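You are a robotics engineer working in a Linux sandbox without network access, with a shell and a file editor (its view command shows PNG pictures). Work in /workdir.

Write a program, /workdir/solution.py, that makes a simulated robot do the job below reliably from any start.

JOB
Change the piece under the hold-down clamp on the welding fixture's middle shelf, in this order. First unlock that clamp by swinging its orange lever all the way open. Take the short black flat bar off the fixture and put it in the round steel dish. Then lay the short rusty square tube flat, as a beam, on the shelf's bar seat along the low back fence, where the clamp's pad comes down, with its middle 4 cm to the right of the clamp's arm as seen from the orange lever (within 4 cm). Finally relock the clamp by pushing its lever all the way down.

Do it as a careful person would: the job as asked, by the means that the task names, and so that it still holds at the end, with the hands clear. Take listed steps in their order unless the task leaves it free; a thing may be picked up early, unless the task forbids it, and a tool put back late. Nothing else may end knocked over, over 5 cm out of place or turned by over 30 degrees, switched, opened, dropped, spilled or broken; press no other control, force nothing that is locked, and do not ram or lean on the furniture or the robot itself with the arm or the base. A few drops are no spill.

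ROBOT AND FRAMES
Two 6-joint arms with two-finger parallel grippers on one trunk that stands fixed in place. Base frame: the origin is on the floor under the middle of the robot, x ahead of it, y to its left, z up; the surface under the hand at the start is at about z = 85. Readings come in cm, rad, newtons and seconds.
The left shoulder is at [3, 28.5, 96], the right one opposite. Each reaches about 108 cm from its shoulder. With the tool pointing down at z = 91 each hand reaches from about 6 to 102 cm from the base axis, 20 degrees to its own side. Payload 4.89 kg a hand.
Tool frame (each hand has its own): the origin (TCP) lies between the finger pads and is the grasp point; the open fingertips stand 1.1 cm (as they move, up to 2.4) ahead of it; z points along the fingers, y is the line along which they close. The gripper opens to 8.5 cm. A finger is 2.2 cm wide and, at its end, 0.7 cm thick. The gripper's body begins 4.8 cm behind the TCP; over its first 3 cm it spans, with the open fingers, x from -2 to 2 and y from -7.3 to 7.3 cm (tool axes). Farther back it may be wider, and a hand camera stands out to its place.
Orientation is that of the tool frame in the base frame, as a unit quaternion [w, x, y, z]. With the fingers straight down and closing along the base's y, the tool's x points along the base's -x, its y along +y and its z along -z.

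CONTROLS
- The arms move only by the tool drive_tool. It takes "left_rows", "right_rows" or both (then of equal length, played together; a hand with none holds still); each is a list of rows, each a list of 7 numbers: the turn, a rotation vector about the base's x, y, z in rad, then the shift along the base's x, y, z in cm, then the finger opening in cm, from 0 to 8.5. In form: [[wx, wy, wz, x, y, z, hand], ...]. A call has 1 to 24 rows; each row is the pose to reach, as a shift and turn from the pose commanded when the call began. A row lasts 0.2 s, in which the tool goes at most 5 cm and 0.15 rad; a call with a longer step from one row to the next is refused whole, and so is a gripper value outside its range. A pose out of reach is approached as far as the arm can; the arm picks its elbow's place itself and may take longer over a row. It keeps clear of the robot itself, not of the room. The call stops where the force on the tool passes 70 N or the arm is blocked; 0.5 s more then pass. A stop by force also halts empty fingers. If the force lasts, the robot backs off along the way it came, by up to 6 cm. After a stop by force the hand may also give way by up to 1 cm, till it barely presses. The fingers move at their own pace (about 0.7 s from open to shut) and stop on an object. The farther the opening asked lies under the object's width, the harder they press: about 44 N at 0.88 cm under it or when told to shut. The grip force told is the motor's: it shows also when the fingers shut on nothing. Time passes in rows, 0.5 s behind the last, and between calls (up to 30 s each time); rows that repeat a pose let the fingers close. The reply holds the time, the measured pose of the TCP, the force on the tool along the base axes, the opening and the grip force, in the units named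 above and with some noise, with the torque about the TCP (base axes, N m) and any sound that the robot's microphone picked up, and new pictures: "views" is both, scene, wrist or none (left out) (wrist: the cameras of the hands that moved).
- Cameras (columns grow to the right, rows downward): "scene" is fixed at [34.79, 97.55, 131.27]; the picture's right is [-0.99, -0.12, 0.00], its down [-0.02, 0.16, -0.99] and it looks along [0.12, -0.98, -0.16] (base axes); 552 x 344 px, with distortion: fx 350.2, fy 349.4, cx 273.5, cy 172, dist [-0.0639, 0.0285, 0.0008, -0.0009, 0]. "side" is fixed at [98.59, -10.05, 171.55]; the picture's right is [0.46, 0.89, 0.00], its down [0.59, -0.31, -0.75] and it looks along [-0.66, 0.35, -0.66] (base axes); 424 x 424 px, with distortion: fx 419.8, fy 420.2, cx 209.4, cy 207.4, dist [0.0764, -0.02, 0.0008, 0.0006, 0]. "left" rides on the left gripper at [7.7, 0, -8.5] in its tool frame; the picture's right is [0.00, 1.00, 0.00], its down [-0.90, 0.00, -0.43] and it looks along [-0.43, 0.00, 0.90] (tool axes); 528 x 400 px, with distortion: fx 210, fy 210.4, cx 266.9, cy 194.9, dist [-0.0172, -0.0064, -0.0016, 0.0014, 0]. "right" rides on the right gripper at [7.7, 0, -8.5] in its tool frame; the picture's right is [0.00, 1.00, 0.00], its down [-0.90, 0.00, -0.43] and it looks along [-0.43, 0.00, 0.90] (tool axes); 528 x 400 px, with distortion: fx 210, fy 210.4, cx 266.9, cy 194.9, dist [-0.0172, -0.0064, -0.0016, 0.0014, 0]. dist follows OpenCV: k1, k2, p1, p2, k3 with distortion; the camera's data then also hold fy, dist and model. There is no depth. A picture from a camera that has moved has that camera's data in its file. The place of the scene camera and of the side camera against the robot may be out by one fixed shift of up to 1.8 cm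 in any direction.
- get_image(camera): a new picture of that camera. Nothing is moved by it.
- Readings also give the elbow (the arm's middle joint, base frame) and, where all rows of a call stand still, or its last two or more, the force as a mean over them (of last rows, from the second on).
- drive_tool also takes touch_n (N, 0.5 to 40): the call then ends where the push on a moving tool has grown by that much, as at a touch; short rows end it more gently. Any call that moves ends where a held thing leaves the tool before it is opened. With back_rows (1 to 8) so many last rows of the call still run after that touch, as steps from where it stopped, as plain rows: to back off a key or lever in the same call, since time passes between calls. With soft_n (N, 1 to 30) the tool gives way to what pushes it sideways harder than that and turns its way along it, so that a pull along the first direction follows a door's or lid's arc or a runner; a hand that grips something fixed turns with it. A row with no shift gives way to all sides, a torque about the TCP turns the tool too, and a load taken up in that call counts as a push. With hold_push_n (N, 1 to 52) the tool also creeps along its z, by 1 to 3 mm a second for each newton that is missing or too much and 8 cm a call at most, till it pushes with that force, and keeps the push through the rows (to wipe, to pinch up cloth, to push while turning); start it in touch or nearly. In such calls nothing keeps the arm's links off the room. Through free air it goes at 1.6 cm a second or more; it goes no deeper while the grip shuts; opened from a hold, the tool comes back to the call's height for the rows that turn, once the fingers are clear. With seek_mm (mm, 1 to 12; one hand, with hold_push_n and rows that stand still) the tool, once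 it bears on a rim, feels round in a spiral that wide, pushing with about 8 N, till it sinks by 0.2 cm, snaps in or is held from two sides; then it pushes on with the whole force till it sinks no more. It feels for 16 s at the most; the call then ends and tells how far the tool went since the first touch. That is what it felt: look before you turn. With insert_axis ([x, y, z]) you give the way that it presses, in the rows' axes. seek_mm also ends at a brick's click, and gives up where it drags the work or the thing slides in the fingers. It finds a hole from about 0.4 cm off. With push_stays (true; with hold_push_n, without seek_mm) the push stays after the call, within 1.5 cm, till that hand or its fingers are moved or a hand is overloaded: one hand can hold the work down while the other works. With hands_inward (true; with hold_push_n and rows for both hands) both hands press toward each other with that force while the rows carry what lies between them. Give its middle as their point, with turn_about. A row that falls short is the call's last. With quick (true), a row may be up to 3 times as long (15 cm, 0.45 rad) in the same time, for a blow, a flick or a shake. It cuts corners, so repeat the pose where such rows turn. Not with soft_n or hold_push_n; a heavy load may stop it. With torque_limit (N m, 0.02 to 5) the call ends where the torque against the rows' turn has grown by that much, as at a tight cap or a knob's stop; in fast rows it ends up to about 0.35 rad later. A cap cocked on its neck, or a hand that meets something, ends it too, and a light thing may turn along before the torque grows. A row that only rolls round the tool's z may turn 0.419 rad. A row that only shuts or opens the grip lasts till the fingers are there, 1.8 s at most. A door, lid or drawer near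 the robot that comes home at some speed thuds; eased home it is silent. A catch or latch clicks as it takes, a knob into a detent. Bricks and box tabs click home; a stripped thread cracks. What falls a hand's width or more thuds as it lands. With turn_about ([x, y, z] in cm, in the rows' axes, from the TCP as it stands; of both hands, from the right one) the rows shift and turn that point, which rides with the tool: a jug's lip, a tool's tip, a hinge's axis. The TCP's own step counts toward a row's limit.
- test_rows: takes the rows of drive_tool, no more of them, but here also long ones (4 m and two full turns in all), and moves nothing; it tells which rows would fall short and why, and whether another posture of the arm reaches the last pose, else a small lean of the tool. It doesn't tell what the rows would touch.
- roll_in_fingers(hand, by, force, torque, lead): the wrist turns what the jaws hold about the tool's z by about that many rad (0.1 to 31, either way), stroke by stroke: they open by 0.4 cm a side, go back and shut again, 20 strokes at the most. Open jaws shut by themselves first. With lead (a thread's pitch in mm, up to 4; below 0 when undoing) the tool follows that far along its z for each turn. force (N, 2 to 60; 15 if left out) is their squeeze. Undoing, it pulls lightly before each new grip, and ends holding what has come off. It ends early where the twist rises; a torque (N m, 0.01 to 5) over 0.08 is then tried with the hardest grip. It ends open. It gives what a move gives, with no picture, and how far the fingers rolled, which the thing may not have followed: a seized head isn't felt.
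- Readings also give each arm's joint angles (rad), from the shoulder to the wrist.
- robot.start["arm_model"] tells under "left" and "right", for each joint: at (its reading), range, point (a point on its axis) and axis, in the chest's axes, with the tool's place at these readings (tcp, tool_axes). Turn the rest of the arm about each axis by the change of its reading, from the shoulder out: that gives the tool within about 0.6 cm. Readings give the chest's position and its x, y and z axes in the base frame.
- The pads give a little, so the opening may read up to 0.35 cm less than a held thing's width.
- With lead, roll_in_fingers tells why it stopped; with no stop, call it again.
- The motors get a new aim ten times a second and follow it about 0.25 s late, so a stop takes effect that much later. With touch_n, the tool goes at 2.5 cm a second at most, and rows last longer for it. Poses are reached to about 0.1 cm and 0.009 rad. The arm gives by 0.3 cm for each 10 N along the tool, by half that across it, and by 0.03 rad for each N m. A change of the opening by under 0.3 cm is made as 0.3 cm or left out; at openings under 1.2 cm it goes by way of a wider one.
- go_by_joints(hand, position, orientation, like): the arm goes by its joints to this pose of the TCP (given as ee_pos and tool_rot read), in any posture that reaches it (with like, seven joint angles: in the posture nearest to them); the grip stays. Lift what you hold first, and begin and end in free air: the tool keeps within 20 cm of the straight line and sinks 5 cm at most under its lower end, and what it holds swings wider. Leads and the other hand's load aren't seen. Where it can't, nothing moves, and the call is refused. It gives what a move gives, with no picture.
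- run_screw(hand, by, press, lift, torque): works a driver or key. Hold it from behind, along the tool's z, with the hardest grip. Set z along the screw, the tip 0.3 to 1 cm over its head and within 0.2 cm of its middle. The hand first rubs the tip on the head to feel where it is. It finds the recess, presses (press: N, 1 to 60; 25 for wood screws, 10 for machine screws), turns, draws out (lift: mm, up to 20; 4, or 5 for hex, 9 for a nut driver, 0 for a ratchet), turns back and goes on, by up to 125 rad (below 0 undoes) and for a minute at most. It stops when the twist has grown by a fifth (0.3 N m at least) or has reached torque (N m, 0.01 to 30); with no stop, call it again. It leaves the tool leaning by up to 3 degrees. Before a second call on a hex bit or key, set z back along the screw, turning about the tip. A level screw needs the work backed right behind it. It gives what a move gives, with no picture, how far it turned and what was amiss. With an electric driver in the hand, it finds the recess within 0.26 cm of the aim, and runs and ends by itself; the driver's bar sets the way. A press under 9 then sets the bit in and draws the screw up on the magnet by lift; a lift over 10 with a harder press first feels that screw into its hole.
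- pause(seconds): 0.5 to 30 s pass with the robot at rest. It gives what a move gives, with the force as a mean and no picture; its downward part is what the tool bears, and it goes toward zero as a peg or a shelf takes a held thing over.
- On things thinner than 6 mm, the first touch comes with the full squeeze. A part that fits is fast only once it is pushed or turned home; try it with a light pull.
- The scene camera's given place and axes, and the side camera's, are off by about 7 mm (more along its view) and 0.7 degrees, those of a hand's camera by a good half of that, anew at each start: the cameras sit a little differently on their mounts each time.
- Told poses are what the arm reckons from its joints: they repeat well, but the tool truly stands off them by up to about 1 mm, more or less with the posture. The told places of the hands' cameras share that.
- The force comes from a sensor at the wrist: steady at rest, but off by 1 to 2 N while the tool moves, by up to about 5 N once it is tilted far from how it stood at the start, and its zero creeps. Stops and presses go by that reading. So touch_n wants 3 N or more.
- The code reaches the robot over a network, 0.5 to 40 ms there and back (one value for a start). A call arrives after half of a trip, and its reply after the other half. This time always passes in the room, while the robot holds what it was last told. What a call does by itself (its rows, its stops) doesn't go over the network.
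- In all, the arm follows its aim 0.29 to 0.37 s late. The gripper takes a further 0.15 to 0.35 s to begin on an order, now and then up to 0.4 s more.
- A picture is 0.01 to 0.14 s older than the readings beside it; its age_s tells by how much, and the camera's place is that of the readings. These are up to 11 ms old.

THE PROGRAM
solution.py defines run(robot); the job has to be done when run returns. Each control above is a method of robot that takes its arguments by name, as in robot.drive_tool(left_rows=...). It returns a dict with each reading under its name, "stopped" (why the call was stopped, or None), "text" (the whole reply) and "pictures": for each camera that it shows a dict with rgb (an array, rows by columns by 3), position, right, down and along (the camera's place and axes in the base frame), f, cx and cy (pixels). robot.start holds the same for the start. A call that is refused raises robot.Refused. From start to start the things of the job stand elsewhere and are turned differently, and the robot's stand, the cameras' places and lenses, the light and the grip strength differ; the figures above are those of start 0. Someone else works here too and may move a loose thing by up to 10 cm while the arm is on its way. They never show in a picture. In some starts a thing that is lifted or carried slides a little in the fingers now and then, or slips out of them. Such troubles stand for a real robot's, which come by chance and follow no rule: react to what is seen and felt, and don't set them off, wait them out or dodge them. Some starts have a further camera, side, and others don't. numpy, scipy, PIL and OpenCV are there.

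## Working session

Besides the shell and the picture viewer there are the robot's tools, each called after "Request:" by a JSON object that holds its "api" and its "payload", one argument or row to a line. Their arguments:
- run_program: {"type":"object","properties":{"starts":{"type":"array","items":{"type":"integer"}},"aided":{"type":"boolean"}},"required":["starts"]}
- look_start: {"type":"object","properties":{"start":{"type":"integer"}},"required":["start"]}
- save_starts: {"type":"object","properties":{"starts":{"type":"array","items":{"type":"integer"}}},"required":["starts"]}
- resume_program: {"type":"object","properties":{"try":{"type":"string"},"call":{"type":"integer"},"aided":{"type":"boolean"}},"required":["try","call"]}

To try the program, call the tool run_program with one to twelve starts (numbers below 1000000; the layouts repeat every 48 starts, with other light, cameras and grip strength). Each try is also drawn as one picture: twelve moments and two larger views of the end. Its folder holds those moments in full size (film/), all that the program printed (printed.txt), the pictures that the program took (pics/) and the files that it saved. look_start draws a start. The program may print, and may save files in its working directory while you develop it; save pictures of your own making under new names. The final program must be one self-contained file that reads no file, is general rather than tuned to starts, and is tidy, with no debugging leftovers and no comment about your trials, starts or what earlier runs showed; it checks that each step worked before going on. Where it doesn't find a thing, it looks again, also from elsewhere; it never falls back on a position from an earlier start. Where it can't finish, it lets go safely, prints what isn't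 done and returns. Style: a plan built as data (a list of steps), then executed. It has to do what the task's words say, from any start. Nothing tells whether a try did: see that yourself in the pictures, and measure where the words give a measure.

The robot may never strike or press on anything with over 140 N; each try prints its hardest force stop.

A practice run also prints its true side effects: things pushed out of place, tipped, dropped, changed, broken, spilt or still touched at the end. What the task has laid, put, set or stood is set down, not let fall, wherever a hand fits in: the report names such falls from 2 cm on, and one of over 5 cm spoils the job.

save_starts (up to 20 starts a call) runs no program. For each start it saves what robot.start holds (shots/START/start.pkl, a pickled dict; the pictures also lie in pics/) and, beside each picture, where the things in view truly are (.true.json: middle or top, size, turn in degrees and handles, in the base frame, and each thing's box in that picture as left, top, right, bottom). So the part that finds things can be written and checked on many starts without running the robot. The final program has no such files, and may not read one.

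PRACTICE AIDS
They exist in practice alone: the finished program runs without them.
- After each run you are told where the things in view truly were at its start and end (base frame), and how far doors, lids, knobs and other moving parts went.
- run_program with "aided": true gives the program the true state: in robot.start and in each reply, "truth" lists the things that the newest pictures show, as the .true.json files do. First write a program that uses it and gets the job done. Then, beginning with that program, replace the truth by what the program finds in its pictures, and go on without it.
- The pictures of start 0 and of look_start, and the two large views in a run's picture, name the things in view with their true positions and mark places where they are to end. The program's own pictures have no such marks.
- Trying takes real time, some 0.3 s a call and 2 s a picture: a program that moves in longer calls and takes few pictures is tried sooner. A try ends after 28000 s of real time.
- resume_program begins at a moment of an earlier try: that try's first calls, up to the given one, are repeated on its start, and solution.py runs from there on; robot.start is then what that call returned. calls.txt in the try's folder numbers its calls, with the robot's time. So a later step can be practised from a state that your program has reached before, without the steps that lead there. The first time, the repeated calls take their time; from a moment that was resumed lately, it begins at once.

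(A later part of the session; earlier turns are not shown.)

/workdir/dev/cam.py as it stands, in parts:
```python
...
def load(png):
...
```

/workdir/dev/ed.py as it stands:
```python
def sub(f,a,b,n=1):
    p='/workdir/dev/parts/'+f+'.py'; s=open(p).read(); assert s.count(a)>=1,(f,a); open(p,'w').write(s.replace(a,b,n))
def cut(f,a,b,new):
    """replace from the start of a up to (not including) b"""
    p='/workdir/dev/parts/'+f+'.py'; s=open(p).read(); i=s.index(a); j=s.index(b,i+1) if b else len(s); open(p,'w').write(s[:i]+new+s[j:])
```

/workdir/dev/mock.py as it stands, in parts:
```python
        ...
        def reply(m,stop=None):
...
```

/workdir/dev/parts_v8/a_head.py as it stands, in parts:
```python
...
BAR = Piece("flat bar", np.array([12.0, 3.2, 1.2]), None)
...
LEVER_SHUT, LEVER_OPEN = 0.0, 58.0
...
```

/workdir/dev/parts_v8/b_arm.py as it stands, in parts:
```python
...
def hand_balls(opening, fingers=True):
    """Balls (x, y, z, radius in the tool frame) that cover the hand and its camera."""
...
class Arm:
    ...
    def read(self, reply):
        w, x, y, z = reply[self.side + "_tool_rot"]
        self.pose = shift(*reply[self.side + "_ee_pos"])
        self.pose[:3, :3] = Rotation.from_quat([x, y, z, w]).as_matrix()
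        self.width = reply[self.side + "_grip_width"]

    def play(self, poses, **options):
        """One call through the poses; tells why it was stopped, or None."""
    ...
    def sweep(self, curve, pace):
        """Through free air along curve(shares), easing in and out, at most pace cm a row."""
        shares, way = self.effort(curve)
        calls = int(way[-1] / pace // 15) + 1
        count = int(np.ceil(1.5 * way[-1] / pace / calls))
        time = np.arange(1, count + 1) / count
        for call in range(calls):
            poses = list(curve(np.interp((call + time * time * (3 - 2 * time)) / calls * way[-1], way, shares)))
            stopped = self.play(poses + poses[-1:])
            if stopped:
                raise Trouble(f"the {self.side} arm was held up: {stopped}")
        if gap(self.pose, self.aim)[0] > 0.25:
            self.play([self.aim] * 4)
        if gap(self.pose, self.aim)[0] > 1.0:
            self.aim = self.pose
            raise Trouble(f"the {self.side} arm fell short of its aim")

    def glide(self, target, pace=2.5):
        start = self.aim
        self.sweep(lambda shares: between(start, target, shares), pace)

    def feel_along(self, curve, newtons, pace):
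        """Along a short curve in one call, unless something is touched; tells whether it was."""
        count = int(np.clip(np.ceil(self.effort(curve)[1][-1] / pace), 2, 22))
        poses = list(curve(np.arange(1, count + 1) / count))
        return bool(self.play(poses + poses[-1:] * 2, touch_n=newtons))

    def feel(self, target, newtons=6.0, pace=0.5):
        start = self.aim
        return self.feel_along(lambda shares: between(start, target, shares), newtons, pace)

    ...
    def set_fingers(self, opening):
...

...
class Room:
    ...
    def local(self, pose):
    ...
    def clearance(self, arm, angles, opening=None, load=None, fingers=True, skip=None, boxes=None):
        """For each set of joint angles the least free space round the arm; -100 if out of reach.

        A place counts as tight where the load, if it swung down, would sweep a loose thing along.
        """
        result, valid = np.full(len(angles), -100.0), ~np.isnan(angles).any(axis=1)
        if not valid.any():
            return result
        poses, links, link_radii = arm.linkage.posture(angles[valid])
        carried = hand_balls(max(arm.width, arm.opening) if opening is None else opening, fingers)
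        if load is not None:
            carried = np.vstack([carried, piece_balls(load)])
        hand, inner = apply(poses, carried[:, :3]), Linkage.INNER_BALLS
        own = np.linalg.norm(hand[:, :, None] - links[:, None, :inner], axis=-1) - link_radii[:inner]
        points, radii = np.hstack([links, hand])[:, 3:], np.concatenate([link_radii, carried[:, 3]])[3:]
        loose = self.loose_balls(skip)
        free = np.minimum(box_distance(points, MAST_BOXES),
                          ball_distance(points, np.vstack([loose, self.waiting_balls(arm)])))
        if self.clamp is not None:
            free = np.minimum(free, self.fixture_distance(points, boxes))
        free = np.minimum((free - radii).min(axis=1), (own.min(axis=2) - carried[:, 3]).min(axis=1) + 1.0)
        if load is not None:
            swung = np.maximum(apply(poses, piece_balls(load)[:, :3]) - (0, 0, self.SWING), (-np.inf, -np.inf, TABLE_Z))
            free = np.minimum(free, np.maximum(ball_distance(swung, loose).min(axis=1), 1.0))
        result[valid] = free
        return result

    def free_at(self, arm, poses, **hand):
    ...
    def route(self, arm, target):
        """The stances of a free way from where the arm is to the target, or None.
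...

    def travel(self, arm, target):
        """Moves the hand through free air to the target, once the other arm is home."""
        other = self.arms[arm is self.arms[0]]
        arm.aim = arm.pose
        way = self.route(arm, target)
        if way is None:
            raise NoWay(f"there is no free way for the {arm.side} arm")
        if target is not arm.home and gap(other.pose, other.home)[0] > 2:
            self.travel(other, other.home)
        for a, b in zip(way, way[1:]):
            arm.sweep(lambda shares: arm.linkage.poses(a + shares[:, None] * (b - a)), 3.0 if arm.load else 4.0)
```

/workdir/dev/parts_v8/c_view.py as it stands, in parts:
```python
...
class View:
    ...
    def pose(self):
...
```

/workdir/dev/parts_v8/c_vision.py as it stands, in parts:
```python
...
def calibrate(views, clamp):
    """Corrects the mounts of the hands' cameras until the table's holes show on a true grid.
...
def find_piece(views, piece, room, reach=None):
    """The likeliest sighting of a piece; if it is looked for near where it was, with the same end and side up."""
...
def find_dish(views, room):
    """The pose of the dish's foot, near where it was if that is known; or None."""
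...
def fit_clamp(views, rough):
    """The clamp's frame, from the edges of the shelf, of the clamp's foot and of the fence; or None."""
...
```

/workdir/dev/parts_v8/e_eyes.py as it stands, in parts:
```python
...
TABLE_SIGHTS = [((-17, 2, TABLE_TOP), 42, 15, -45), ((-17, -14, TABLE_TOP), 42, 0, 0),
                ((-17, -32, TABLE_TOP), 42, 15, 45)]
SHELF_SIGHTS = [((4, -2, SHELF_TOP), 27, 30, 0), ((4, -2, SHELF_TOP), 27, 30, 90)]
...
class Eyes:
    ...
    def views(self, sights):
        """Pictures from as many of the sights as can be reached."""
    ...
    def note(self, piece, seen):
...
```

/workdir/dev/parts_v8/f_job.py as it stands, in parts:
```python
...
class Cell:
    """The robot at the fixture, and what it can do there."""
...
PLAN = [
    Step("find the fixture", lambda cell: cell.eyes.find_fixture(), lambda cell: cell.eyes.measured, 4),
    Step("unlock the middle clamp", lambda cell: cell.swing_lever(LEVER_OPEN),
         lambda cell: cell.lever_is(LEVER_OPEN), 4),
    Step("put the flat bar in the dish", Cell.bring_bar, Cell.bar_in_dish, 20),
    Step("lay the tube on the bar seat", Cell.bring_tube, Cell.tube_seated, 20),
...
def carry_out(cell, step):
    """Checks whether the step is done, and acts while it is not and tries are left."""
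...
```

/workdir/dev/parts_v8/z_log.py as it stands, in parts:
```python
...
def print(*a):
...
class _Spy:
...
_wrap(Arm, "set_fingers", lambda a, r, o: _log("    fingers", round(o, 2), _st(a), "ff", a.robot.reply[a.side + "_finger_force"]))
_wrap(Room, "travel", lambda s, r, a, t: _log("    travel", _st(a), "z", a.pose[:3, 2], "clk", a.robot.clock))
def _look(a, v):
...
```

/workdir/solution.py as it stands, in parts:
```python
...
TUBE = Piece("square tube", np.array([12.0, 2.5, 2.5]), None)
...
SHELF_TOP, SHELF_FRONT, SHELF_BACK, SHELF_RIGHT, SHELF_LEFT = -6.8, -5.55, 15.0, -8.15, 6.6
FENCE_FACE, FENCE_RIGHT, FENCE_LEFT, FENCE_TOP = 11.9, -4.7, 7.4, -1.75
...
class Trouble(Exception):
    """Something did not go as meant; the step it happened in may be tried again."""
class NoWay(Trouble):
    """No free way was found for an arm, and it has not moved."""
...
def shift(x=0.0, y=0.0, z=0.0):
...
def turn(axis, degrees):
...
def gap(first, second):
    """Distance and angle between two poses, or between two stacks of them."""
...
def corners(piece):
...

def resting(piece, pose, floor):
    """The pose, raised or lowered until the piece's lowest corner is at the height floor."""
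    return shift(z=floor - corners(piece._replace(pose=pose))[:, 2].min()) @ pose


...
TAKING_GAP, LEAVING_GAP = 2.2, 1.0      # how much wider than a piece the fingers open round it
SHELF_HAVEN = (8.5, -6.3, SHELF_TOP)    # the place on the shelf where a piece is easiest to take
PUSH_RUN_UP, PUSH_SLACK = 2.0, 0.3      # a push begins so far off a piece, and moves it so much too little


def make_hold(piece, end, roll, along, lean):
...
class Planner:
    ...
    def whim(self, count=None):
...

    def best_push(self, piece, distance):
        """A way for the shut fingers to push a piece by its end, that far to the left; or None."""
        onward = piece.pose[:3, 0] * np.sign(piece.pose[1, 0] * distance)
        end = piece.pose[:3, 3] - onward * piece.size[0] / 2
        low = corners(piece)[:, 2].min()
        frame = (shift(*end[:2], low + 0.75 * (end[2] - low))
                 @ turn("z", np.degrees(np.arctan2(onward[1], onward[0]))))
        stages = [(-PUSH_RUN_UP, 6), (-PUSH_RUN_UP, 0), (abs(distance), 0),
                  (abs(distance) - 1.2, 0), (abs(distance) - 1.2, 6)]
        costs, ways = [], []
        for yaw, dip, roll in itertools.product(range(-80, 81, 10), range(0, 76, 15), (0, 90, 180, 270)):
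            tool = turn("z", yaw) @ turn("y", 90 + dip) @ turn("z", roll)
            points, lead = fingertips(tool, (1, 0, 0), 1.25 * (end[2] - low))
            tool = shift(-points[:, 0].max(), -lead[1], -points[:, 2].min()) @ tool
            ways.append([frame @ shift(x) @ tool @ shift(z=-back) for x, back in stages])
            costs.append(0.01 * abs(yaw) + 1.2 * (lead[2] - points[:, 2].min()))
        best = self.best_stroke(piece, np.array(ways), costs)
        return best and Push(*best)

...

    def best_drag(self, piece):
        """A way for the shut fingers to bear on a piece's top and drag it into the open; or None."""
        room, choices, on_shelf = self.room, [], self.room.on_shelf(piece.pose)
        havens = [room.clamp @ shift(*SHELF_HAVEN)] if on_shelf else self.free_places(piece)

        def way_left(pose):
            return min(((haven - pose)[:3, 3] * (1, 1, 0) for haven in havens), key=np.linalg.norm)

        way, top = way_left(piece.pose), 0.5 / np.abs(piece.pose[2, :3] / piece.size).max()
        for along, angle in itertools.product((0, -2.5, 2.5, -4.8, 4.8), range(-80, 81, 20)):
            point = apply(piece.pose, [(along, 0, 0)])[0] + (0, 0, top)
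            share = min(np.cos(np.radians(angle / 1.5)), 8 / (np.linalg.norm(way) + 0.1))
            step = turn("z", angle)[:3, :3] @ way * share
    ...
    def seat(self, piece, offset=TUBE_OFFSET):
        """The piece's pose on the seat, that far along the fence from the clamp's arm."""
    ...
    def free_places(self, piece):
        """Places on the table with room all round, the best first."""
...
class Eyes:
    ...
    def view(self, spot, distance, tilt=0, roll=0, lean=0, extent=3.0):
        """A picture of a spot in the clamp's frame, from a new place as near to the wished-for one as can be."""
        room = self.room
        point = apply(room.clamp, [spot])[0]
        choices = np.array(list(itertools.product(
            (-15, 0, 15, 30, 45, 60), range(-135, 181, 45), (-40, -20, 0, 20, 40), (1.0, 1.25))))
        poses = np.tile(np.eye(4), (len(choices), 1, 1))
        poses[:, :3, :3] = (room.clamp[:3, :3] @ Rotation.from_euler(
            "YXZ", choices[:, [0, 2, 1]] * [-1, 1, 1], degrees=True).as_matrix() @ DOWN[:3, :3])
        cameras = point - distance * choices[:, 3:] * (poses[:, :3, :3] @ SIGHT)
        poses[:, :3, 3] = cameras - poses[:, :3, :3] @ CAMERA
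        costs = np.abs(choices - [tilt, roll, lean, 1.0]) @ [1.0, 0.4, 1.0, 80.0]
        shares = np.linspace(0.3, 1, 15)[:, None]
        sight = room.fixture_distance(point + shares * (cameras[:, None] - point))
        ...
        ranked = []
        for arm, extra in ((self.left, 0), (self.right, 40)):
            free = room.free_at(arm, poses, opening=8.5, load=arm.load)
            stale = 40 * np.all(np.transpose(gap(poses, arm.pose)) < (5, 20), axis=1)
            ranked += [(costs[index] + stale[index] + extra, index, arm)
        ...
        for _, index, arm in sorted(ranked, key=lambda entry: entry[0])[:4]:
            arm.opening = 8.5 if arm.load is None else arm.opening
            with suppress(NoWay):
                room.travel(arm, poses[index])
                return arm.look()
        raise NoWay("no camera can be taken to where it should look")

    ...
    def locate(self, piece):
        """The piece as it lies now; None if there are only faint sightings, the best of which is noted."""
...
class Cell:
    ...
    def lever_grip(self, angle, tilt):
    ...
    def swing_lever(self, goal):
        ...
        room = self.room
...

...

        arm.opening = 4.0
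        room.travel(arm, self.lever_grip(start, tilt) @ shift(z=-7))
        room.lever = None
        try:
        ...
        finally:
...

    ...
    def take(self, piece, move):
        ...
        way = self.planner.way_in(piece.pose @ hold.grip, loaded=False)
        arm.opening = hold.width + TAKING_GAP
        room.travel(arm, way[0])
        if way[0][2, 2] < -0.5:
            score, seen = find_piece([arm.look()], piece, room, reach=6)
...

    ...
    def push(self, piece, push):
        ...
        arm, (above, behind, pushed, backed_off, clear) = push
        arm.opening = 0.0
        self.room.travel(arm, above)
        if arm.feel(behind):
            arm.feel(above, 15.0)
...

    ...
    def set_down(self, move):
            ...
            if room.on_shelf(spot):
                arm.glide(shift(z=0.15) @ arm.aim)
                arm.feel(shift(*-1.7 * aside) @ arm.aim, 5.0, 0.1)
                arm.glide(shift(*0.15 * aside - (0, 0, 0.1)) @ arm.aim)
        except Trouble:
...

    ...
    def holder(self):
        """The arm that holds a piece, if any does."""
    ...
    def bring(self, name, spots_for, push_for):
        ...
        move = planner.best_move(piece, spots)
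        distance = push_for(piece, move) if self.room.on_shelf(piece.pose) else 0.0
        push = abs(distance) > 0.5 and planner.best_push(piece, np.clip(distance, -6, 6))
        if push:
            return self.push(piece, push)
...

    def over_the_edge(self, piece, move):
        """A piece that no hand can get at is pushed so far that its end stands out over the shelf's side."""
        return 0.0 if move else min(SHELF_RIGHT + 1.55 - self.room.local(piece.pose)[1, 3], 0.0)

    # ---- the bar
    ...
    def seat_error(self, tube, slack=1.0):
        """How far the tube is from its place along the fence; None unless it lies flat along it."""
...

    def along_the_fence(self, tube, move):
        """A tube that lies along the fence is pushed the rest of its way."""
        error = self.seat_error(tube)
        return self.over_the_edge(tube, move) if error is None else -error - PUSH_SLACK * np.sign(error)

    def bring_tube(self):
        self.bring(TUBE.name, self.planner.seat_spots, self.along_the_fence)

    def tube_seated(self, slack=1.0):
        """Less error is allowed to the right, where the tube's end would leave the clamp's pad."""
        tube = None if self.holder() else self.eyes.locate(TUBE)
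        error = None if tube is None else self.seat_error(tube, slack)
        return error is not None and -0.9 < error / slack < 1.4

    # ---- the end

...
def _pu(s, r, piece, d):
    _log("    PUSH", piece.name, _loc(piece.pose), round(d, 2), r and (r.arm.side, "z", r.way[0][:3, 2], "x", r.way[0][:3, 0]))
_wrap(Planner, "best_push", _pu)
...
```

```bash
cd /workdir/dev && export OMP_NUM_THREADS=1 OPENBLAS_NUM_THREADS=1 && python - <<'EOF'
from ed import *
# fingers are at their travelling width before a way is planned
sub('b_arm','hand_balls(max(arm.width, arm.opening) if opening is None else opening, fingers)','hand_balls(arm.width if opening is None else opening, fingers)')
cut('b_arm','    def travel(self, arm, target):',None,'''    def travel(self, arm, target, opening=None):
        """Moves the hand through free air to the target, once the other arm is home.

        Fingers that are to have another opening there close before the way, or open after it.
        """
        other = self.arms[arm is self.arms[0]]
        opening = arm.opening if opening is None else opening
        if opening < arm.opening:
            arm.set_fingers(opening)
        arm.aim = arm.pose
        way = self.route(arm, target)
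        if way is None:
            raise NoWay(f"there is no free way for the {arm.side} arm")
        if target is not arm.home and gap(other.pose, other.home)[0] > 2:
            self.travel(other, other.home)
        for a, b in zip(way, way[1:]):
            arm.sweep(lambda shares: arm.linkage.poses(a + shares[:, None] * (b - a)), 3.0 if arm.load else 4.0)
        if opening > arm.opening:
            arm.set_fingers(opening)
''')
sub('b_arm','''            poses = list(curve(np.interp((call + time * time * (3 - 2 * time)) / calls * way[-1], way, shares)))
            stopped = self.play(poses + poses[-1:])
            if stopped:
                raise Trouble(f"the {self.side} arm was held up: {stopped}")
        if gap(self.pose, self.aim)[0] > 0.25:
            self.play([self.aim] * 4)
        if gap(self.pose, self.aim)[0] > 1.0:
            self.aim = self.pose
            raise Trouble(f"the {self.side} arm fell short of its aim")
''','''            start = self.aim
            poses = list(curve(np.interp((call + time * time * (3 - 2 * time)) / calls * way[-1], way, shares)))
            stopped = self.play(poses + poses[-1:])
            if not stopped and gap(self.pose, self.aim)[0] > 0.25:
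                stopped = self.play([self.aim] * 4)
            if stopped:
                raise Trouble(f"the {self.side} arm was held up: {stopped}")
            if gap(self.pose, self.aim)[0] > 1.0:
                self.play(poses[::-1] + [start])
                raise Trouble(f"the {self.side} arm fell short of its aim and went back")
''')
sub('e_eyes','''            free = room.free_at(arm, poses, opening=8.5, load=arm.load)
''','''            free = np.minimum(room.free_at(arm, poses, opening=8.5, load=arm.load),
                              room.free_at(arm, poses, opening=0.0) + 2.0)
''')
sub('e_eyes','''            arm.opening = 8.5 if arm.load is None else arm.opening
            with suppress(NoWay):
                room.travel(arm, poses[index])
''','''            with suppress(NoWay):
                room.travel(arm, poses[index], None if arm.load else 8.5)
''')
sub('f_job','''        arm.opening = 4.0
        room.travel(arm, self.lever_grip(start, tilt) @ shift(z=-7))
''','''        room.travel(arm, self.lever_grip(start, tilt) @ shift(z=-7), opening=4.0)
''')
sub('f_job','''        arm.opening = hold.width + TAKING_GAP
        room.travel(arm, way[0])
''','''        room.travel(arm, way[0], opening=hold.width + TAKING_GAP)
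''')
sub('f_job','''        arm.opening = 0.0
        self.room.travel(arm, above)
''','''        self.room.travel(arm, above, opening=0.0)
''',2)
# the tube short of its seat
sub('f_job','''                arm.glide(shift(z=0.15) @ arm.aim)
                arm.feel(shift(*-1.7 * aside) @ arm.aim, 5.0, 0.1)
''','''                backed = room.local(spot)[1, 3] > FENCE_RIGHT       # if not, it would swivel round the fence's end
                arm.glide(shift(z=0.15) @ arm.aim)
                arm.feel(shift(*-aside * (1.7 if backed else 1.15)) @ arm.aim, 5.0, 0.1)
''')
cut('d_moves','    def best_push(self, piece, distance):','        costs, ways = [], []','''    def best_push(self, piece, step):
        """A way for the shut fingers to push a piece's rear end by a level step, or by a part of it; or None."""
        distance = min(np.linalg.norm(step), 6.0)
        end = piece.pose[:3, 3] - lengthwise(piece, step) * piece.size[0] / 2
        low = corners(piece)[:, 2].min()
        frame = shift(*end[:2], low + 0.75 * (end[2] - low)) @ turn("z", np.degrees(np.arctan2(step[1], step[0])))
        stages = [(-PUSH_RUN_UP, 6), (-PUSH_RUN_UP, 0), (distance, 0), (distance - 1.2, 0), (distance - 1.2, 6)]
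''')
sub('a_head','''def resting(piece, pose, floor):''','''def lengthwise(piece, way):
    """The direction of a piece's length that goes more with a way than against it."""
    return piece.pose[:3, 0] * np.copysign(1, piece.pose[:3, 0] @ way)


def resting(piece, pose, floor):''')
sub('d_moves','''        """A way for the shut fingers to bear on a piece's top and drag it into the open; or None."""
        room, choices, on_shelf = self.room, [], self.room.on_shelf(piece.pose)
        havens = [room.clamp @ shift(*SHELF_HAVEN)] if on_shelf else self.free_places(piece)
''','''        """A way for the shut fingers to bear on a piece's top and drag it to a better place; or None."""
        room, choices, on_shelf, havens = self.room, [], self.room.on_shelf(piece.pose), self.havens(piece)
''')
sub('d_moves','''    def best_drag(self, piece):''','''    def havens(self, piece):
        """Where to drag a piece: into the open; the tube, if it already points along the fence, onto its seat."""
        if not self.room.on_shelf(piece.pose):
            return self.free_places(piece)
        if piece.name == TUBE.name and abs(self.room.local(piece.pose)[0, 0]) < 0.25:
            return [self.seat(piece)]
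        return [self.room.clamp @ shift(*SHELF_HAVEN)]

    def best_drag(self, piece):''')
sub('f_job','''        distance = push_for(piece, move) if self.room.on_shelf(piece.pose) else 0.0
        push = abs(distance) > 0.5 and planner.best_push(piece, np.clip(distance, -6, 6))
''','''        step = push_for(piece, move) if self.room.on_shelf(piece.pose) else 0.0
        push = np.linalg.norm(step) > 0.5 and planner.best_push(piece, step)
''')
sub('f_job','''        return 0.0 if move else min(SHELF_RIGHT + 1.55 - self.room.local(piece.pose)[1, 3], 0.0)
''','''        way = 0.0 if move else max(self.room.local(piece.pose)[1, 3] - SHELF_RIGHT - 1.55, 0.0)
        return way * lengthwise(piece, -self.room.clamp[:3, 1])
''')
cut('f_job','    def along_the_fence(self, tube, move):','    def bring_tube(self):','''    def along_the_fence(self, tube, move):
        """A tube that lies along the fence is pushed the rest of its way, and so that this straightens it."""
        error = self.seat_error(tube, slack=1.0 if move else 3.0 - self.planner.whim())
        if error is None:
            return self.over_the_edge(tube, move)
        across, along = self.room.clamp[:3, 0], -error * self.room.clamp[:3, 1]
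        skew = PUSH_PIVOT * TUBE.size[0] * lengthwise(tube, along) @ across
        step = along * (1 + PUSH_SLACK / max(abs(error), 0.1)) + across * np.clip(skew, -abs(error) / 3, abs(error) / 3)
        return step * (abs(error) > 0.8)

''')
sub('d_moves','''PUSH_RUN_UP, PUSH_SLACK = 2.0, 0.3      # a push begins so far off a piece, and moves it so much too little
''','''PUSH_RUN_UP, PUSH_SLACK = 2.0, 0.3      # a push begins so far off a piece, and moves it so much too little
PUSH_PIVOT = 0.7                        # pushed aside at one end, a piece turns about this share of its length
''')
sub('f_job','''        """Less error is allowed to the right, where the tube's end would leave the clamp's pad."""
        tube = None if self.holder() else self.eyes.locate(TUBE)
''','''        """Less error is allowed to the right, where the tube's end would leave the clamp's pad.

        The more tries it has taken, the more of the job's own tolerance is used.
        """
        tube, slack = None if self.holder() else self.eyes.locate(TUBE), slack + self.planner.doubt / 8
''')
sub('z_log','round(d, 2)','np.round(d, 2)')
EOF
tail -c 300 parts/b_arm.py | cat -A | tail -5; head -c 200 parts/c_view.py | cat -A | head; cd .. && python dev/build.py final && python dev/lint.py; awk 'length>120' solution.py
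```

```text
            self.travel(other, other.home)$
        for a, b in zip(way, way[1:]):$
            arm.sweep(lambda shares: arm.linkage.poses(a + shares[:, None] * (b - a)), 3.0 if arm.load else 4.0)$
        if opening > arm.opening:$
            arm.set_fingers(opening)$
$
$
# ------------------------------------------------------------------ pictures$
$
def finger_hulls(opening):$
    """Corner points (tool frame) of convex shapes that cover what the hand's camera sees of1825 lines
undefined set()
```

```bash
cd /workdir/dev && export OMP_NUM_THREADS=1 OPENBLAS_NUM_THREADS=1 && diff parts_v8/b_arm.py parts/b_arm.py; python - <<'EOF'
import pickle,numpy as np
s=pickle.load(open('/workdir/shots/28/start.pkl','rb'))
def plain(x):
    if isinstance(x,dict): return {k:plain(v) for k,v in x.items()}
    return np.asarray(x).tolist() if isinstance(x,(list,np.ndarray,tuple)) else x
open('parts/z_resume.py','w').write(f'''

# ================= DEV RESUME: goes on with the tube from the middle of an earlier try
_MODEL = {plain(s["arm_model"])!r}
_PIVOT = PIVOTSPEC
def run(robot):
    spy = _Spy(robot); spy.start = dict(robot.start); spy.start.setdefault("arm_model", _MODEL)
    cell = Cell(spy); room = cell.room
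    room.clamp = shift(*_PIVOT); room.lever = LEVER_OPEN
    table = cell.eyes.views(TABLE_SIGHTS); room.clamp = calibrate(table, room.clamp)
    shelf = cell.eyes.views(SHELF_SIGHTS); room.clamp = fit_clamp(shelf, room.clamp)
    room.dish = find_dish(table, room); cell.eyes.note(BAR, find_piece(table, BAR, room).piece)
    cell.eyes.note(TUBE, find_piece(shelf, TUBE, room).piece)
    for step in PLAN[3:]:
        print(step.what, carry_out(cell, step))
''')
EOF
cat > res.sh <<'EOF'
cd /workdir; sed "s/PIVOTSPEC/$1/" dev/parts/z_resume.py > dev/parts/z_x.py; python dev/build.py log z_x
EOF
sh res.sh "(79.9, 18.8, 119.1)"; sed -n 92,97p ../runs/047_start1132/calls.txt; sed -n 110,114p ../runs/047_start1132/calls.txt
```

```text
177a178
>             start = self.aim
179a181,182
>             if not stopped and gap(self.pose, self.aim)[0] > 0.25:
>                 stopped = self.play([self.aim] * 4)
182,186c185,187
<         if gap(self.pose, self.aim)[0] > 0.25:
<             self.play([self.aim] * 4)
<         if gap(self.pose, self.aim)[0] > 1.0:
<             self.aim = self.pose
<             raise Trouble(f"the {self.side} arm fell short of its aim")
---
>             if gap(self.pose, self.aim)[0] > 1.0:
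>                 self.play(poses[::-1] + [start])
>                 raise Trouble(f"the {self.side} arm fell short of its aim and went back")
344c345
<         carried = hand_balls(max(arm.width, arm.opening) if opening is None else opening, fingers)
---
>         carried = hand_balls(arm.width if opening is None else opening, fingers)
403,404c404,408
<     def travel(self, arm, target):
<         """Moves the hand through free air to the target, once the other arm is home."""
---
>     def travel(self, arm, target, opening=None):
>         """Moves the hand through free air to the target, once the other arm is home.
> 
>         Fingers that are to have another opening there close before the way, or open after it.
>         """
405a410,412
>         opening = arm.opening if opening is None else opening
>         if opening < arm.opening:
>             arm.set_fingers(opening)
413a421,422
>         if opening > arm.opening:
>             arm.set_fingers(opening)
1916 lines
92 240.1 s drive_tool
93 243.8 s drive_tool
94 246.5 s drive_tool
95 249.2 s drive_tool
96 249.2 s get_image
97 253.0 s drive_tool
110 299.4 s drive_tool
111 304.2 s drive_tool
112 307.9 s drive_tool
113 307.9 s get_image
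114 311.2 s drive_tool
```

Request:
{"api": "resume_program", "payload": {
  "try": "047_start1132",
  "call": 95
}}

```text
start 1132: the program crashed; ended at 258 s after 2 calls; force stops 0; side effects: none; picture: runs/048_start1132/film.png
truly, at the start (base frame, cm): middle clamp lever middle [72.8, 18.8, 116.8], turned to -0.0 degrees (shut 0.0, open 58.0); flat bar middle [89.0, 15.0, 112.9], turned -90.0 degrees; steel parts dish middle [60.8, -23.8, 87.1], turned -31.0 degrees; rusty tube end middle [60.1, 5.1, 86.3], turned 63.0 degrees; crossbar seat top [90.4, 20.1, 112.3], turned -90.0 degrees
truly, at the end (base frame, cm): middle clamp lever middle [74.1, 18.8, 123.8], turned to 57.3 degrees (shut 0.0, open 58.0); flat bar middle [60.3, -24.0, 87.3], turned 119.0 degrees; steel parts dish middle [60.7, -23.8, 87.1], turned -32.0 degrees; rusty tube end middle [90.6, 12.0, 113.6], turned 95.0 degrees; crossbar seat top [90.4, 20.1, 112.3], turned -90.0 degrees; middle clamp bar middle [82.3, 18.8, 122.4], turned to 77.7 degrees (shut -1.0, open 82.0); welding fixture middle [88.7, 19.8, 115.6], turned -90.0 degrees
truly, parts that move: middle clamp lever turns from 0 (shut) to 58 (open) degrees: -0 at the start, -0 to 58 on the way, 57.3 at the end; middle clamp bar turns from -1 (shut) to 82 (open) degrees: -0 at the start, -0 to 79.7 on the way, 77.7 at the end; right clamp bar turns from -1 (shut) to 82 (open) degrees: 0 at the start, 0 to 0 on the way, -0 at the end; right push clamp lever turns from 0 (shut) to 98 (open) degrees: 0 at the start, 0 to 0 on the way, 0 at the end; right clamp lever turns from 0 (shut) to 58 (open) degrees: -0 at the start, -0 to -0 on the way, 0 at the end; left clamp bar turns from -1 (shut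) to 82 (open) degrees: 0 at the start, 0 to 0 on the way, -0 at the end; left push clamp plunger slides from -1 (shut) to 14 (open) mm: 12.1 at the start, 12.1 to 12.1 on the way, 12.1 at the end; left push clamp lever turns from 0 (shut) to 98 (open) degrees: 98 at the start, 98 to 98 on the way, 98 at the end
Traceback (most recent call last):
  File "solution.py", line 1911, in run
    table = cell.eyes.views(TABLE_SIGHTS); room.clamp = calibrate(table, room.clamp)
  File "solution.py", line 1417, in views
    views.append(self.view(*sight))
                 ~~~~~~~~~^^^^^^^^
  File "solution.py", line 1381, in view
    room.travel(arm, poses[index], None if arm.load else 8.5)
    ~~~~~~~~~~~^^^^^^^^^^^^^^^^^^^^^^^^^^^^^^^^^^^^^^^^^^^^^^
  File "solution.py", line 1865, in new
    r = old(self, *a, **k); after(self, r, *a, **k); return r
                            ~~~~~^^^^^^^^^^^^^^^^^^
TypeError: <lambda>() takes 4 positional arguments but 5 were given
```

Request:
{"api": "resume_program", "payload": {
  "try": "047_start1132",
  "call": 112
}}

```text
start 1132: the program crashed; ended at 318 s after 3 calls; force stops 0; side effects: none; picture: runs/049_start1132/film.png
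truly, at the start (base frame, cm): middle clamp lever middle [72.8, 18.8, 116.8], turned to -0.0 degrees (shut 0.0, open 58.0); flat bar middle [89.0, 15.0, 112.9], turned -90.0 degrees; steel parts dish middle [60.8, -23.8, 87.1], turned -31.0 degrees; rusty tube end middle [60.1, 5.1, 86.3], turned 63.0 degrees; crossbar seat top [90.4, 20.1, 112.3], turned -90.0 degrees
truly, at the end (base frame, cm): middle clamp lever middle [74.1, 18.8, 123.8], turned to 57.1 degrees (shut 0.0, open 58.0); flat bar middle [60.3, -24.0, 87.3], turned 119.0 degrees; steel parts dish middle [60.7, -23.8, 87.1], turned -32.0 degrees; rusty tube end middle [88.4, 12.4, 113.6], turned 95.0 degrees; crossbar seat top [90.4, 20.1, 112.3], turned -90.0 degrees; middle clamp bar middle [82.3, 18.8, 122.4], turned to 77.3 degrees (shut -1.0, open 82.0); welding fixture middle [88.7, 19.8, 115.6], turned -90.0 degrees
truly, parts that move: middle clamp lever turns from 0 (shut) to 58 (open) degrees: -0 at the start, -0 to 57.3 on the way, 57.1 at the end; middle clamp bar turns from -1 (shut) to 82 (open) degrees: 77.7 at the start, 77.3 to 77.7 on the way, 77.3 at the end; right clamp bar turns from -1 (shut) to 82 (open) degrees: -0 at the start, -0 to -0 on the way, -0 at the end; right push clamp lever turns from 0 (shut) to 98 (open) degrees: 0 at the start, 0 to 0 on the way, 0 at the end; right clamp lever turns from 0 (shut) to 58 (open) degrees: 0 at the start, 0 to 0 on the way, 0 at the end; left clamp bar turns from -1 (shut) to 82 (open) degrees: -0 at the start, -0 to -0 on the way, -0 at the end; left push clamp plunger slides from -1 (shut) to 14 (open) mm: 12.1 at the start, 12.1 to 12.1 on the way, 12.1 at the end; left push clamp lever turns from 0 (shut) to 98 (open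) degrees: 98 at the start, 98 to 98 on the way, 98 at the end
Traceback (most recent call last):
  File "solution.py", line 1911, in run
    table = cell.eyes.views(TABLE_SIGHTS); room.clamp = calibrate(table, room.clamp)
  File "solution.py", line 1417, in views
    views.append(self.view(*sight))
                 ~~~~~~~~~^^^^^^^^
  File "solution.py", line 1381, in view
    room.travel(arm, poses[index], None if arm.load else 8.5)
    ~~~~~~~~~~~^^^^^^^^^^^^^^^^^^^^^^^^^^^^^^^^^^^^^^^^^^^^^^
  File "solution.py", line 1865, in new
    r = old(self, *a, **k); after(self, r, *a, **k); return r
                            ~~~~~^^^^^^^^^^^^^^^^^^
TypeError: <lambda>() takes 4 positional arguments but 5 were given
```

```bash
cd /workdir/dev && sed -i 's/_wrap(Room, "travel", lambda s, r, a, t: /_wrap(Room, "travel", lambda s, r, a, t, opening=None: /' parts/z_log.py && sh res.sh "(79.9, 18.8, 119.1)"
```

```text
1916 lines
```

Request:
{"api": "resume_program", "payload": {
  "try": "047_start1132",
  "call": 95
}}

```text
start 1132: the program ran to its end; ended at 394 s after 53 calls; force stops 0; side effects: none; picture: runs/050_start1132/film.png
truly, at the start (base frame, cm): middle clamp lever middle [72.8, 18.8, 116.8], turned to -0.0 degrees (shut 0.0, open 58.0); flat bar middle [89.0, 15.0, 112.9], turned -90.0 degrees; steel parts dish middle [60.8, -23.8, 87.1], turned -31.0 degrees; rusty tube end middle [60.1, 5.1, 86.3], turned 63.0 degrees; crossbar seat top [90.4, 20.1, 112.3], turned -90.0 degrees
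truly, at the end (base frame, cm): middle clamp lever middle [72.8, 18.8, 116.8], turned to -0.0 degrees (shut 0.0, open 58.0); flat bar middle [60.3, -24.0, 87.3], turned 119.0 degrees; steel parts dish middle [60.7, -23.8, 87.1], turned -32.0 degrees; rusty tube end middle [90.2, 14.7, 113.6], turned 91.0 degrees; crossbar seat top [90.4, 20.1, 112.3], turned -90.0 degrees
truly, parts that move: middle clamp lever turns from 0 (shut) to 58 (open) degrees: -0 at the start, -0 to 57.3 on the way, -0 at the end; middle clamp bar turns from -1 (shut) to 82 (open) degrees: 77.7 at the start, 0 to 77.7 on the way, 0 at the end; right clamp bar turns from -1 (shut) to 82 (open) degrees: -0 at the start, -0 to -0 on the way, -0 at the end; right push clamp lever turns from 0 (shut) to 98 (open) degrees: 0 at the start, 0 to 0 on the way, 0 at the end; right clamp lever turns from 0 (shut) to 58 (open) degrees: 0 at the start, 0 to 0 on the way, 0 at the end; left clamp bar turns from -1 (shut) to 82 (open) degrees: -0 at the start, -0 to -0 on the way, -0 at the end; left push clamp plunger slides from -1 (shut) to 14 (open) mm: 12.1 at the start, 12.1 to 12.1 on the way, 12.1 at the end; left push clamp lever turns from 0 (shut) to 98 (open) degrees: 98 at the start, 98 to 98 on the way, 98 at the end
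lay the tube on the bar seat True
relock the middle clamp True
see that both pieces are still in place True
take the hands away True
```

Request:
{"api": "resume_program", "payload": {
  "try": "047_start1132",
  "call": 112
}}

```text
start 1132: the program ran to its end; ended at 479 s after 55 calls; force stops 0; side effects: none; picture: runs/051_start1132/film.png
truly, at the start (base frame, cm): middle clamp lever middle [72.8, 18.8, 116.8], turned to -0.0 degrees (shut 0.0, open 58.0); flat bar middle [89.0, 15.0, 112.9], turned -90.0 degrees; steel parts dish middle [60.8, -23.8, 87.1], turned -31.0 degrees; rusty tube end middle [60.1, 5.1, 86.3], turned 63.0 degrees; crossbar seat top [90.4, 20.1, 112.3], turned -90.0 degrees
truly, at the end (base frame, cm): middle clamp lever middle [72.8, 18.8, 116.8], turned to -0.0 degrees (shut 0.0, open 58.0); flat bar middle [60.3, -24.0, 87.3], turned 119.0 degrees; steel parts dish middle [60.7, -23.8, 87.1], turned -32.0 degrees; rusty tube end middle [89.9, 14.1, 113.6], turned 95.0 degrees; crossbar seat top [90.4, 20.1, 112.3], turned -90.0 degrees
truly, parts that move: middle clamp lever turns from 0 (shut) to 58 (open) degrees: -0 at the start, -0 to 57.1 on the way, -0 at the end; middle clamp bar turns from -1 (shut) to 82 (open) degrees: 77.3 at the start, 0 to 77.3 on the way, 0 at the end; right clamp bar turns from -1 (shut) to 82 (open) degrees: -0 at the start, -0 to -0 on the way, -0 at the end; right push clamp plunger slides from -1 (shut) to 14 (open) mm: 0 at the start, 0 to 0 on the way, 0 at the end; right push clamp lever turns from 0 (shut) to 98 (open) degrees: 0 at the start, 0 to 0 on the way, 0 at the end; right clamp lever turns from 0 (shut) to 58 (open) degrees: 0 at the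 start, 0 to 0 on the way, 0 at the end; left clamp bar turns from -1 (shut) to 82 (open) degrees: -0 at the start, -0 to -0 on the way, -0 at the end; left push clamp plunger slides from -1 (shut) to 14 (open) mm: 12.1 at the start, 12.1 to 12.1 on the way, 12.1 at the end
lay the tube on the bar seat True
relock the middle clamp True
see that both pieces are still in place True
take the hands away True
```

```bash
cd /workdir && for r in 050 051; do echo == $r; grep -v "route\|look\|fingers 8.5" runs/${r}_start1132/log.txt | cut -c1-200 | sed -n 6,60p; done
```

```text
== 050
    travel [12] left at [ 3.2  -6.32  7.18] err [-0.07  0.07  0.01] F [-0.4  0.3 -1.1] w 8.53 z [ 0.5  -0.   -0.86] clk 296.4
    PUSH square tube [10.63 -6.81 -5.55] [-0.89  3.11  0.  ] ('left', 'z', array([ 0.7 ,  0.51, -0.5 ]), 'x', array([ 0.59, -0.81,  0.  ]))
    fingers 0.0 [15] left at [ 3.19 -6.32  7.19] err [-0.08  0.07  0.02] F [-0.48  0.36 -0.95] w 0.0 ff 18.0
    travel [17] left at [  6.52 -20.08  -1.06] err [ 0.05 -0.05 -0.01] F [-1.3  1.1 -0.3] w 0.0 z [ 0.7   0.51 -0.5 ] clk 307.1
    feel False [18] left at [ 10.7  -17.02  -4.1 ] err [ 0.02 -0.05 -0.05] F [-0.69  0.47 -0.4 ] w 0.0
    feel False [19] left at [  9.27 -12.    -4.06] err [ 0.05 -0.06 -0.01] F [-0.53  0.27 -1.24] w 0.0
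    feel False [20] left at [  9.64 -13.14  -4.07] err [ 0.03  0.   -0.01] F [-0.92  0.95 -0.51] w 0.0
    feel False [21] left at [  5.44 -16.31  -1.07] err [ 0.04 -0.1  -0.01] F [-0.43  1.06 -0.38] w 0.0
    travel [25] left at [-0.48 -4.86 12.21] err [0. 0. 0.] F [-0.14  0.13 -0.53] w 8.5 z [ 0.5   0.   -0.87] clk 328.5
lay the tube on the bar seat True
    travel [28] left at [-12.97  -4.81  14.81] err [ 0.   -0.01  0.01] F [-0.4  0.4 -0.9] w 8.5 z [ 0.47  0.34 -0.82] clk 332.3
    fingers 4.0 [31] left at [-12.96  -4.77  14.82] err [0.01 0.03 0.02] F [-0.3   0.5  -0.35] w 4.0 ff 0.0
    travel [33] left at [-8.87  0.05 14.61] err [ 0.    0.05 -0.09] F [-0.2  0.3 -1. ] w 4.0 z [ 0.14  0.01 -0.99] clk 341.4
    feel False [34] left at [-7.86  0.02  7.74] err [ 0.04  0.02 -0.03] F [-0.13  0.53 -0.31] w 4.0
    fingers 0.0 [36] left at [-7.89 -0.13  7.71] err [ 0.01 -0.13 -0.06] F [ 1.35 -2.39 -0.32] w 1.15 ff 22.9
    feel False [37] left at [-10.95  -0.14  -1.69] err [-0.02 -0.14  0.13] F [ 0.13 -2.62  3.  ] w 1.15
      [38] stop: stopped in row 20 (left hand): touch [] F [-0.6, -3.1, 0.3] at [-10.8   -0.08  -2.74]
    feel True [38] left at [-10.8   -0.08  -2.74] err [0. 0. 0.] F [-0.6 -3.1  0.3] w 1.15
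    fingers 4.0 [40] left at [-10.68   0.02  -2.75] err [0. 0. 0.] F [-1.02  0.59  0.32] w 4.0 ff 0.1
    feel False [41] left at [-17.3   -0.01  -0.49] err [-0.01 -0.   -0.05] F [-0.43  0.38  0.06] w 4.03
    travel [45] left at [-13.01  -4.79  14.88] err [0. 0. 0.] F [-0.53  0.82 -0.2 ] w 8.53 z [ 0.48  0.34 -0.81] clk 373.8
relock the middle clamp True
    travel [47] left at [ 2.87 -3.71  7.13] err [ 0.01  0.02 -0.04] F [-0.9  0.4 -0.3] w 8.53 z [ 0.5   0.   -0.87] clk 376.5
    travel [49] left at [-23.38 -42.72 -14.69] err [0.01 0.01 0.05] F [-0.2  1.2  0. ] w 8.53 z [ 0.25 -0.   -0.97] clk 382.5
see that both pieces are still in place True
    travel [52] left at [-46.89  28.87  14.83] err [ 0.01 -0.06 -0.07] F [ 0.1 -0.2 -0.7] w 8.53 z [ 0.01  0.   -1.  ] clk 392.9
    travel [53] right at [-46.65 -67.06  14.87] err [ 0.    0.01 -0.03] F [0.4 0.2 0.5] w 8.53 z [ 0.  0. -1.] clk 393.9
take the hands away True
== 051
    travel [13] left at [ 1.2  -5.93  7.18] err [0.05 0.04 0.01] F [-0.6  0.7 -0.5] w 8.53 z [ 0.5  -0.   -0.87] clk 358.6
    DRAG square tube [ 8.43 -6.39 -5.55] ('right', 'on', array([ 7.3 , -5.48, -2.38]), 'by', array([2.06, 2.39, 0.  ]), 'z', array([ 0.46,  0.8 , -0.37]), 'x', array([0.19, 0.32, 0.93]))
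    travel [17] left at [-46.87  28.92  14.94] err [-0.02 -0.09  0.04] F [ 0.4  0.7 -0.6] w 8.53 z [ 0.   -0.01 -1.  ] clk 372.1
    travel [19] right at [ 5.85 -7.85  0.74] err [-0.06  0.04 -0.  ] F [-2.2  1.7  1.4] w 0.0 z [ 0.46  0.81 -0.37] clk 380.6
    feel False [20] right at [ 7.29 -5.45 -0.56] err [-0.01  0.03  0.02] F [-1.92  1.64  1.92] w 0.0
      [21] stop: stopped in row 19 (right hand): touch [] F [-1.3, 1.3, 2.3] at [ 7.27 -5.48 -2.32]
    feel True [21] right at [ 7.27 -5.48 -2.32] err [0. 0. 0.] F [-1.3  1.3  2.3] w 0.0
    feel False [23] right at [ 7.93 -5.47 -0.5 ] err [-0.01  0.03 -1.3 ] F [-1.38  1.13  1.4 ] w 0.0
    travel [25] right at [-46.7  -67.01  14.87] err [ 0.06 -0.02 -0.03] F [0.4 0.5 0.6] w 0.0 z [-0.01 -0.   -1.  ] clk 405.2
    travel [28] left at [-0.07 -5.27 12.2 ] err [0.01 0.03 0.01] F [-0.4  0.6  0. ] w 8.53 z [ 0.5   0.   -0.87] clk 413.6
lay the tube on the bar seat True
    travel [30] left at [-12.93  -4.78  14.76] err [ 0.04  0.02 -0.04] F [-0.5  0.8 -0.2] w 8.53 z [ 0.48  0.34 -0.81] clk 416.4
    fingers 4.0 [33] left at [-12.92  -4.78  14.77] err [ 0.05  0.02 -0.03] F [-0.03  0.72  0.22] w 3.96 ff 0.0
    travel [35] left at [-8.93  0.   14.73] err [-0.06  0.    0.03] F [-0.5  0.1  0.1] w 3.96 z [ 0.14  0.   -0.99] clk 425.4
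    feel False [36] left at [-7.96  0.01  7.77] err [-0.07  0.01 -0.  ] F [-0.12  0.52 -0.12] w 3.96
    fingers 0.0 [38] left at [-7.99 -0.11  7.75] err [-0.1  -0.11 -0.02] F [-0.69 -0.73  0.07] w 1.15 ff 23.2
    feel False [39] left at [-11.    -0.11  -1.73] err [-0.08 -0.11  0.09] F [-2.49 -2.19  1.49] w 1.15
      [40] stop: stopped in row 20 (left hand): touch [] F [-2.5, -2.4, 0.5] at [-10.86  -0.1   -2.83]
    feel True [40] left at [-10.86  -0.1   -2.83] err [0. 0. 0.] F [-2.5 -2.4  0.5] w 1.15
    fingers 4.0 [42] left at [-10.74  -0.05  -2.82] err [0. 0. 0.] F [-0.91  0.4   0.48] w 4.03 ff 0.1
    feel False [43] left at [-17.31  -0.06  -0.57] err [ 0.05 -0.01 -0.02] F [-0.5   0.21  0.03] w 4.03
    travel [47] left at [-12.98  -4.81  14.87] err [0. 0. 0.] F [-0.68  0.59 -0.79] w 8.53 z [ 0.47  0.34 -0.82] clk 458.1
relock the middle clamp True
    travel [49] left at [ 2.62 -4.3   7.09] err [ 0.04  0.07 -0.08] F [-0.6  0.6  0. ] w 8.53 z [ 0.5  -0.   -0.87] clk 460.8
    travel [51] left at [-23.42 -42.77 -14.71] err [-0.02 -0.04  0.03] F [0.1 1.3 0.1] w 8.53 z [ 0.26 -0.   -0.97] clk 466.9
see that both pieces are still in place True
    travel [54] left at [-46.9   28.99  14.88] err [-0.05 -0.02 -0.02] F [ 0.1  0.3 -0.8] w 8.53 z [ 0. -0. -1.] clk 477.6
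    travel [55] right at [-46.81 -67.    14.9 ] err [-0.05 -0.01  0.  ] F [ 0.2 -0.3  0.5] w 0.0 z [ 0.  0. -1.] clk 478.7
take the hands away True
```

```bash
cd /workdir/dev && export OMP_NUM_THREADS=1 OPENBLAS_NUM_THREADS=1 && python - <<'EOF'
from ed import *
sub('b_arm','''            if not stopped and gap(self.pose, self.aim)[0] > 0.25:
                stopped = self.play([self.aim] * 4)
            if stopped:
                raise Trouble(f"the {self.side} arm was held up: {stopped}")
            if gap(self.pose, self.aim)[0] > 1.0:
                self.play(poses[::-1] + [start])
                raise Trouble(f"the {self.side} arm fell short of its aim and went back")
''','''            if stopped:
                raise Trouble(f"the {self.side} arm was held up: {stopped}")
            if self.newtons > 18:
                self.play(poses[::-1] + [start])
                raise Trouble(f"the {self.side} hand met something on its way and went back")
        if gap(self.pose, self.aim)[0] > 0.25:
            self.play([self.aim] * 4)
        if gap(self.pose, self.aim)[0] > 1.0:
            raise Trouble(f"the {self.side} arm fell short of its aim")
''')
sub('b_arm','''        self.width = reply[self.side + "_grip_width"]
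''','''        self.width = reply[self.side + "_grip_width"]
        self.newtons = np.linalg.norm(reply[self.side + "_ft_force"])
''')
EOF
time python mock.py none 0 2>&1 | cut -c1-220 | grep -v "hz  fc  None \[\] \[\]"; grep -c . /tmp/mock_13_0.txt
```

```text
ok   3 0 px85,14 hz (np.float64(0.83), [-5.6, -6.1, -7.6], np.float64(-5.3), np.float64(6.9), 'left', 'flat bar') fc  None [] [] clock 308.5999999999928 calls 152 cpu 20.1
ok   6 0 px80,19 hz (np.float64(0.82), [-5.6, -7.8, -7.6], np.float64(-5.3), np.float64(6.9), 'left', 'flat bar') fc  None [] [] clock 310.7999999999929 calls 157 cpu 20.7
ok   13 0 px70,9 hz  fc  None ['short'] [] clock 281.19999999999413 calls 144 cpu 22.9
ok   18 0 px80,29 hz (np.float64(0.77), [-5.6, -3.3, -7.6], np.float64(-5.6), np.float64(6.8), 'left', 'rusty tube end') fc  None [] [] clock 277.39999999999446 calls 151 cpu 17.6
ok   28 0 px80,19 hz (np.float64(0.83), [-5.6, -7.8, -7.6], np.float64(-5.3), np.float64(6.9), 'left', 'flat bar') fc  None [] [] clock 303.79999999999325 calls 155 cpu 20.7
ok   40 0 px85,14 hz (np.float64(0.83), [-5.6, -6.1, -7.6], np.float64(-5.3), np.float64(6.9), 'left', 'flat bar') fc  None [] [] clock 310.5999999999927 calls 152 cpu 22.2
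ok   46 0 px80,19 hz (np.float64(0.82), [-5.6, -7.8, -7.6], np.float64(-5.3), np.float64(6.9), 'left', 'flat bar') fc  None [] [] clock 303.49999999999324 calls 154 cpu 18.9
140
real	7m31.079s
user	14m0.739s
sys	0m26.947s
```

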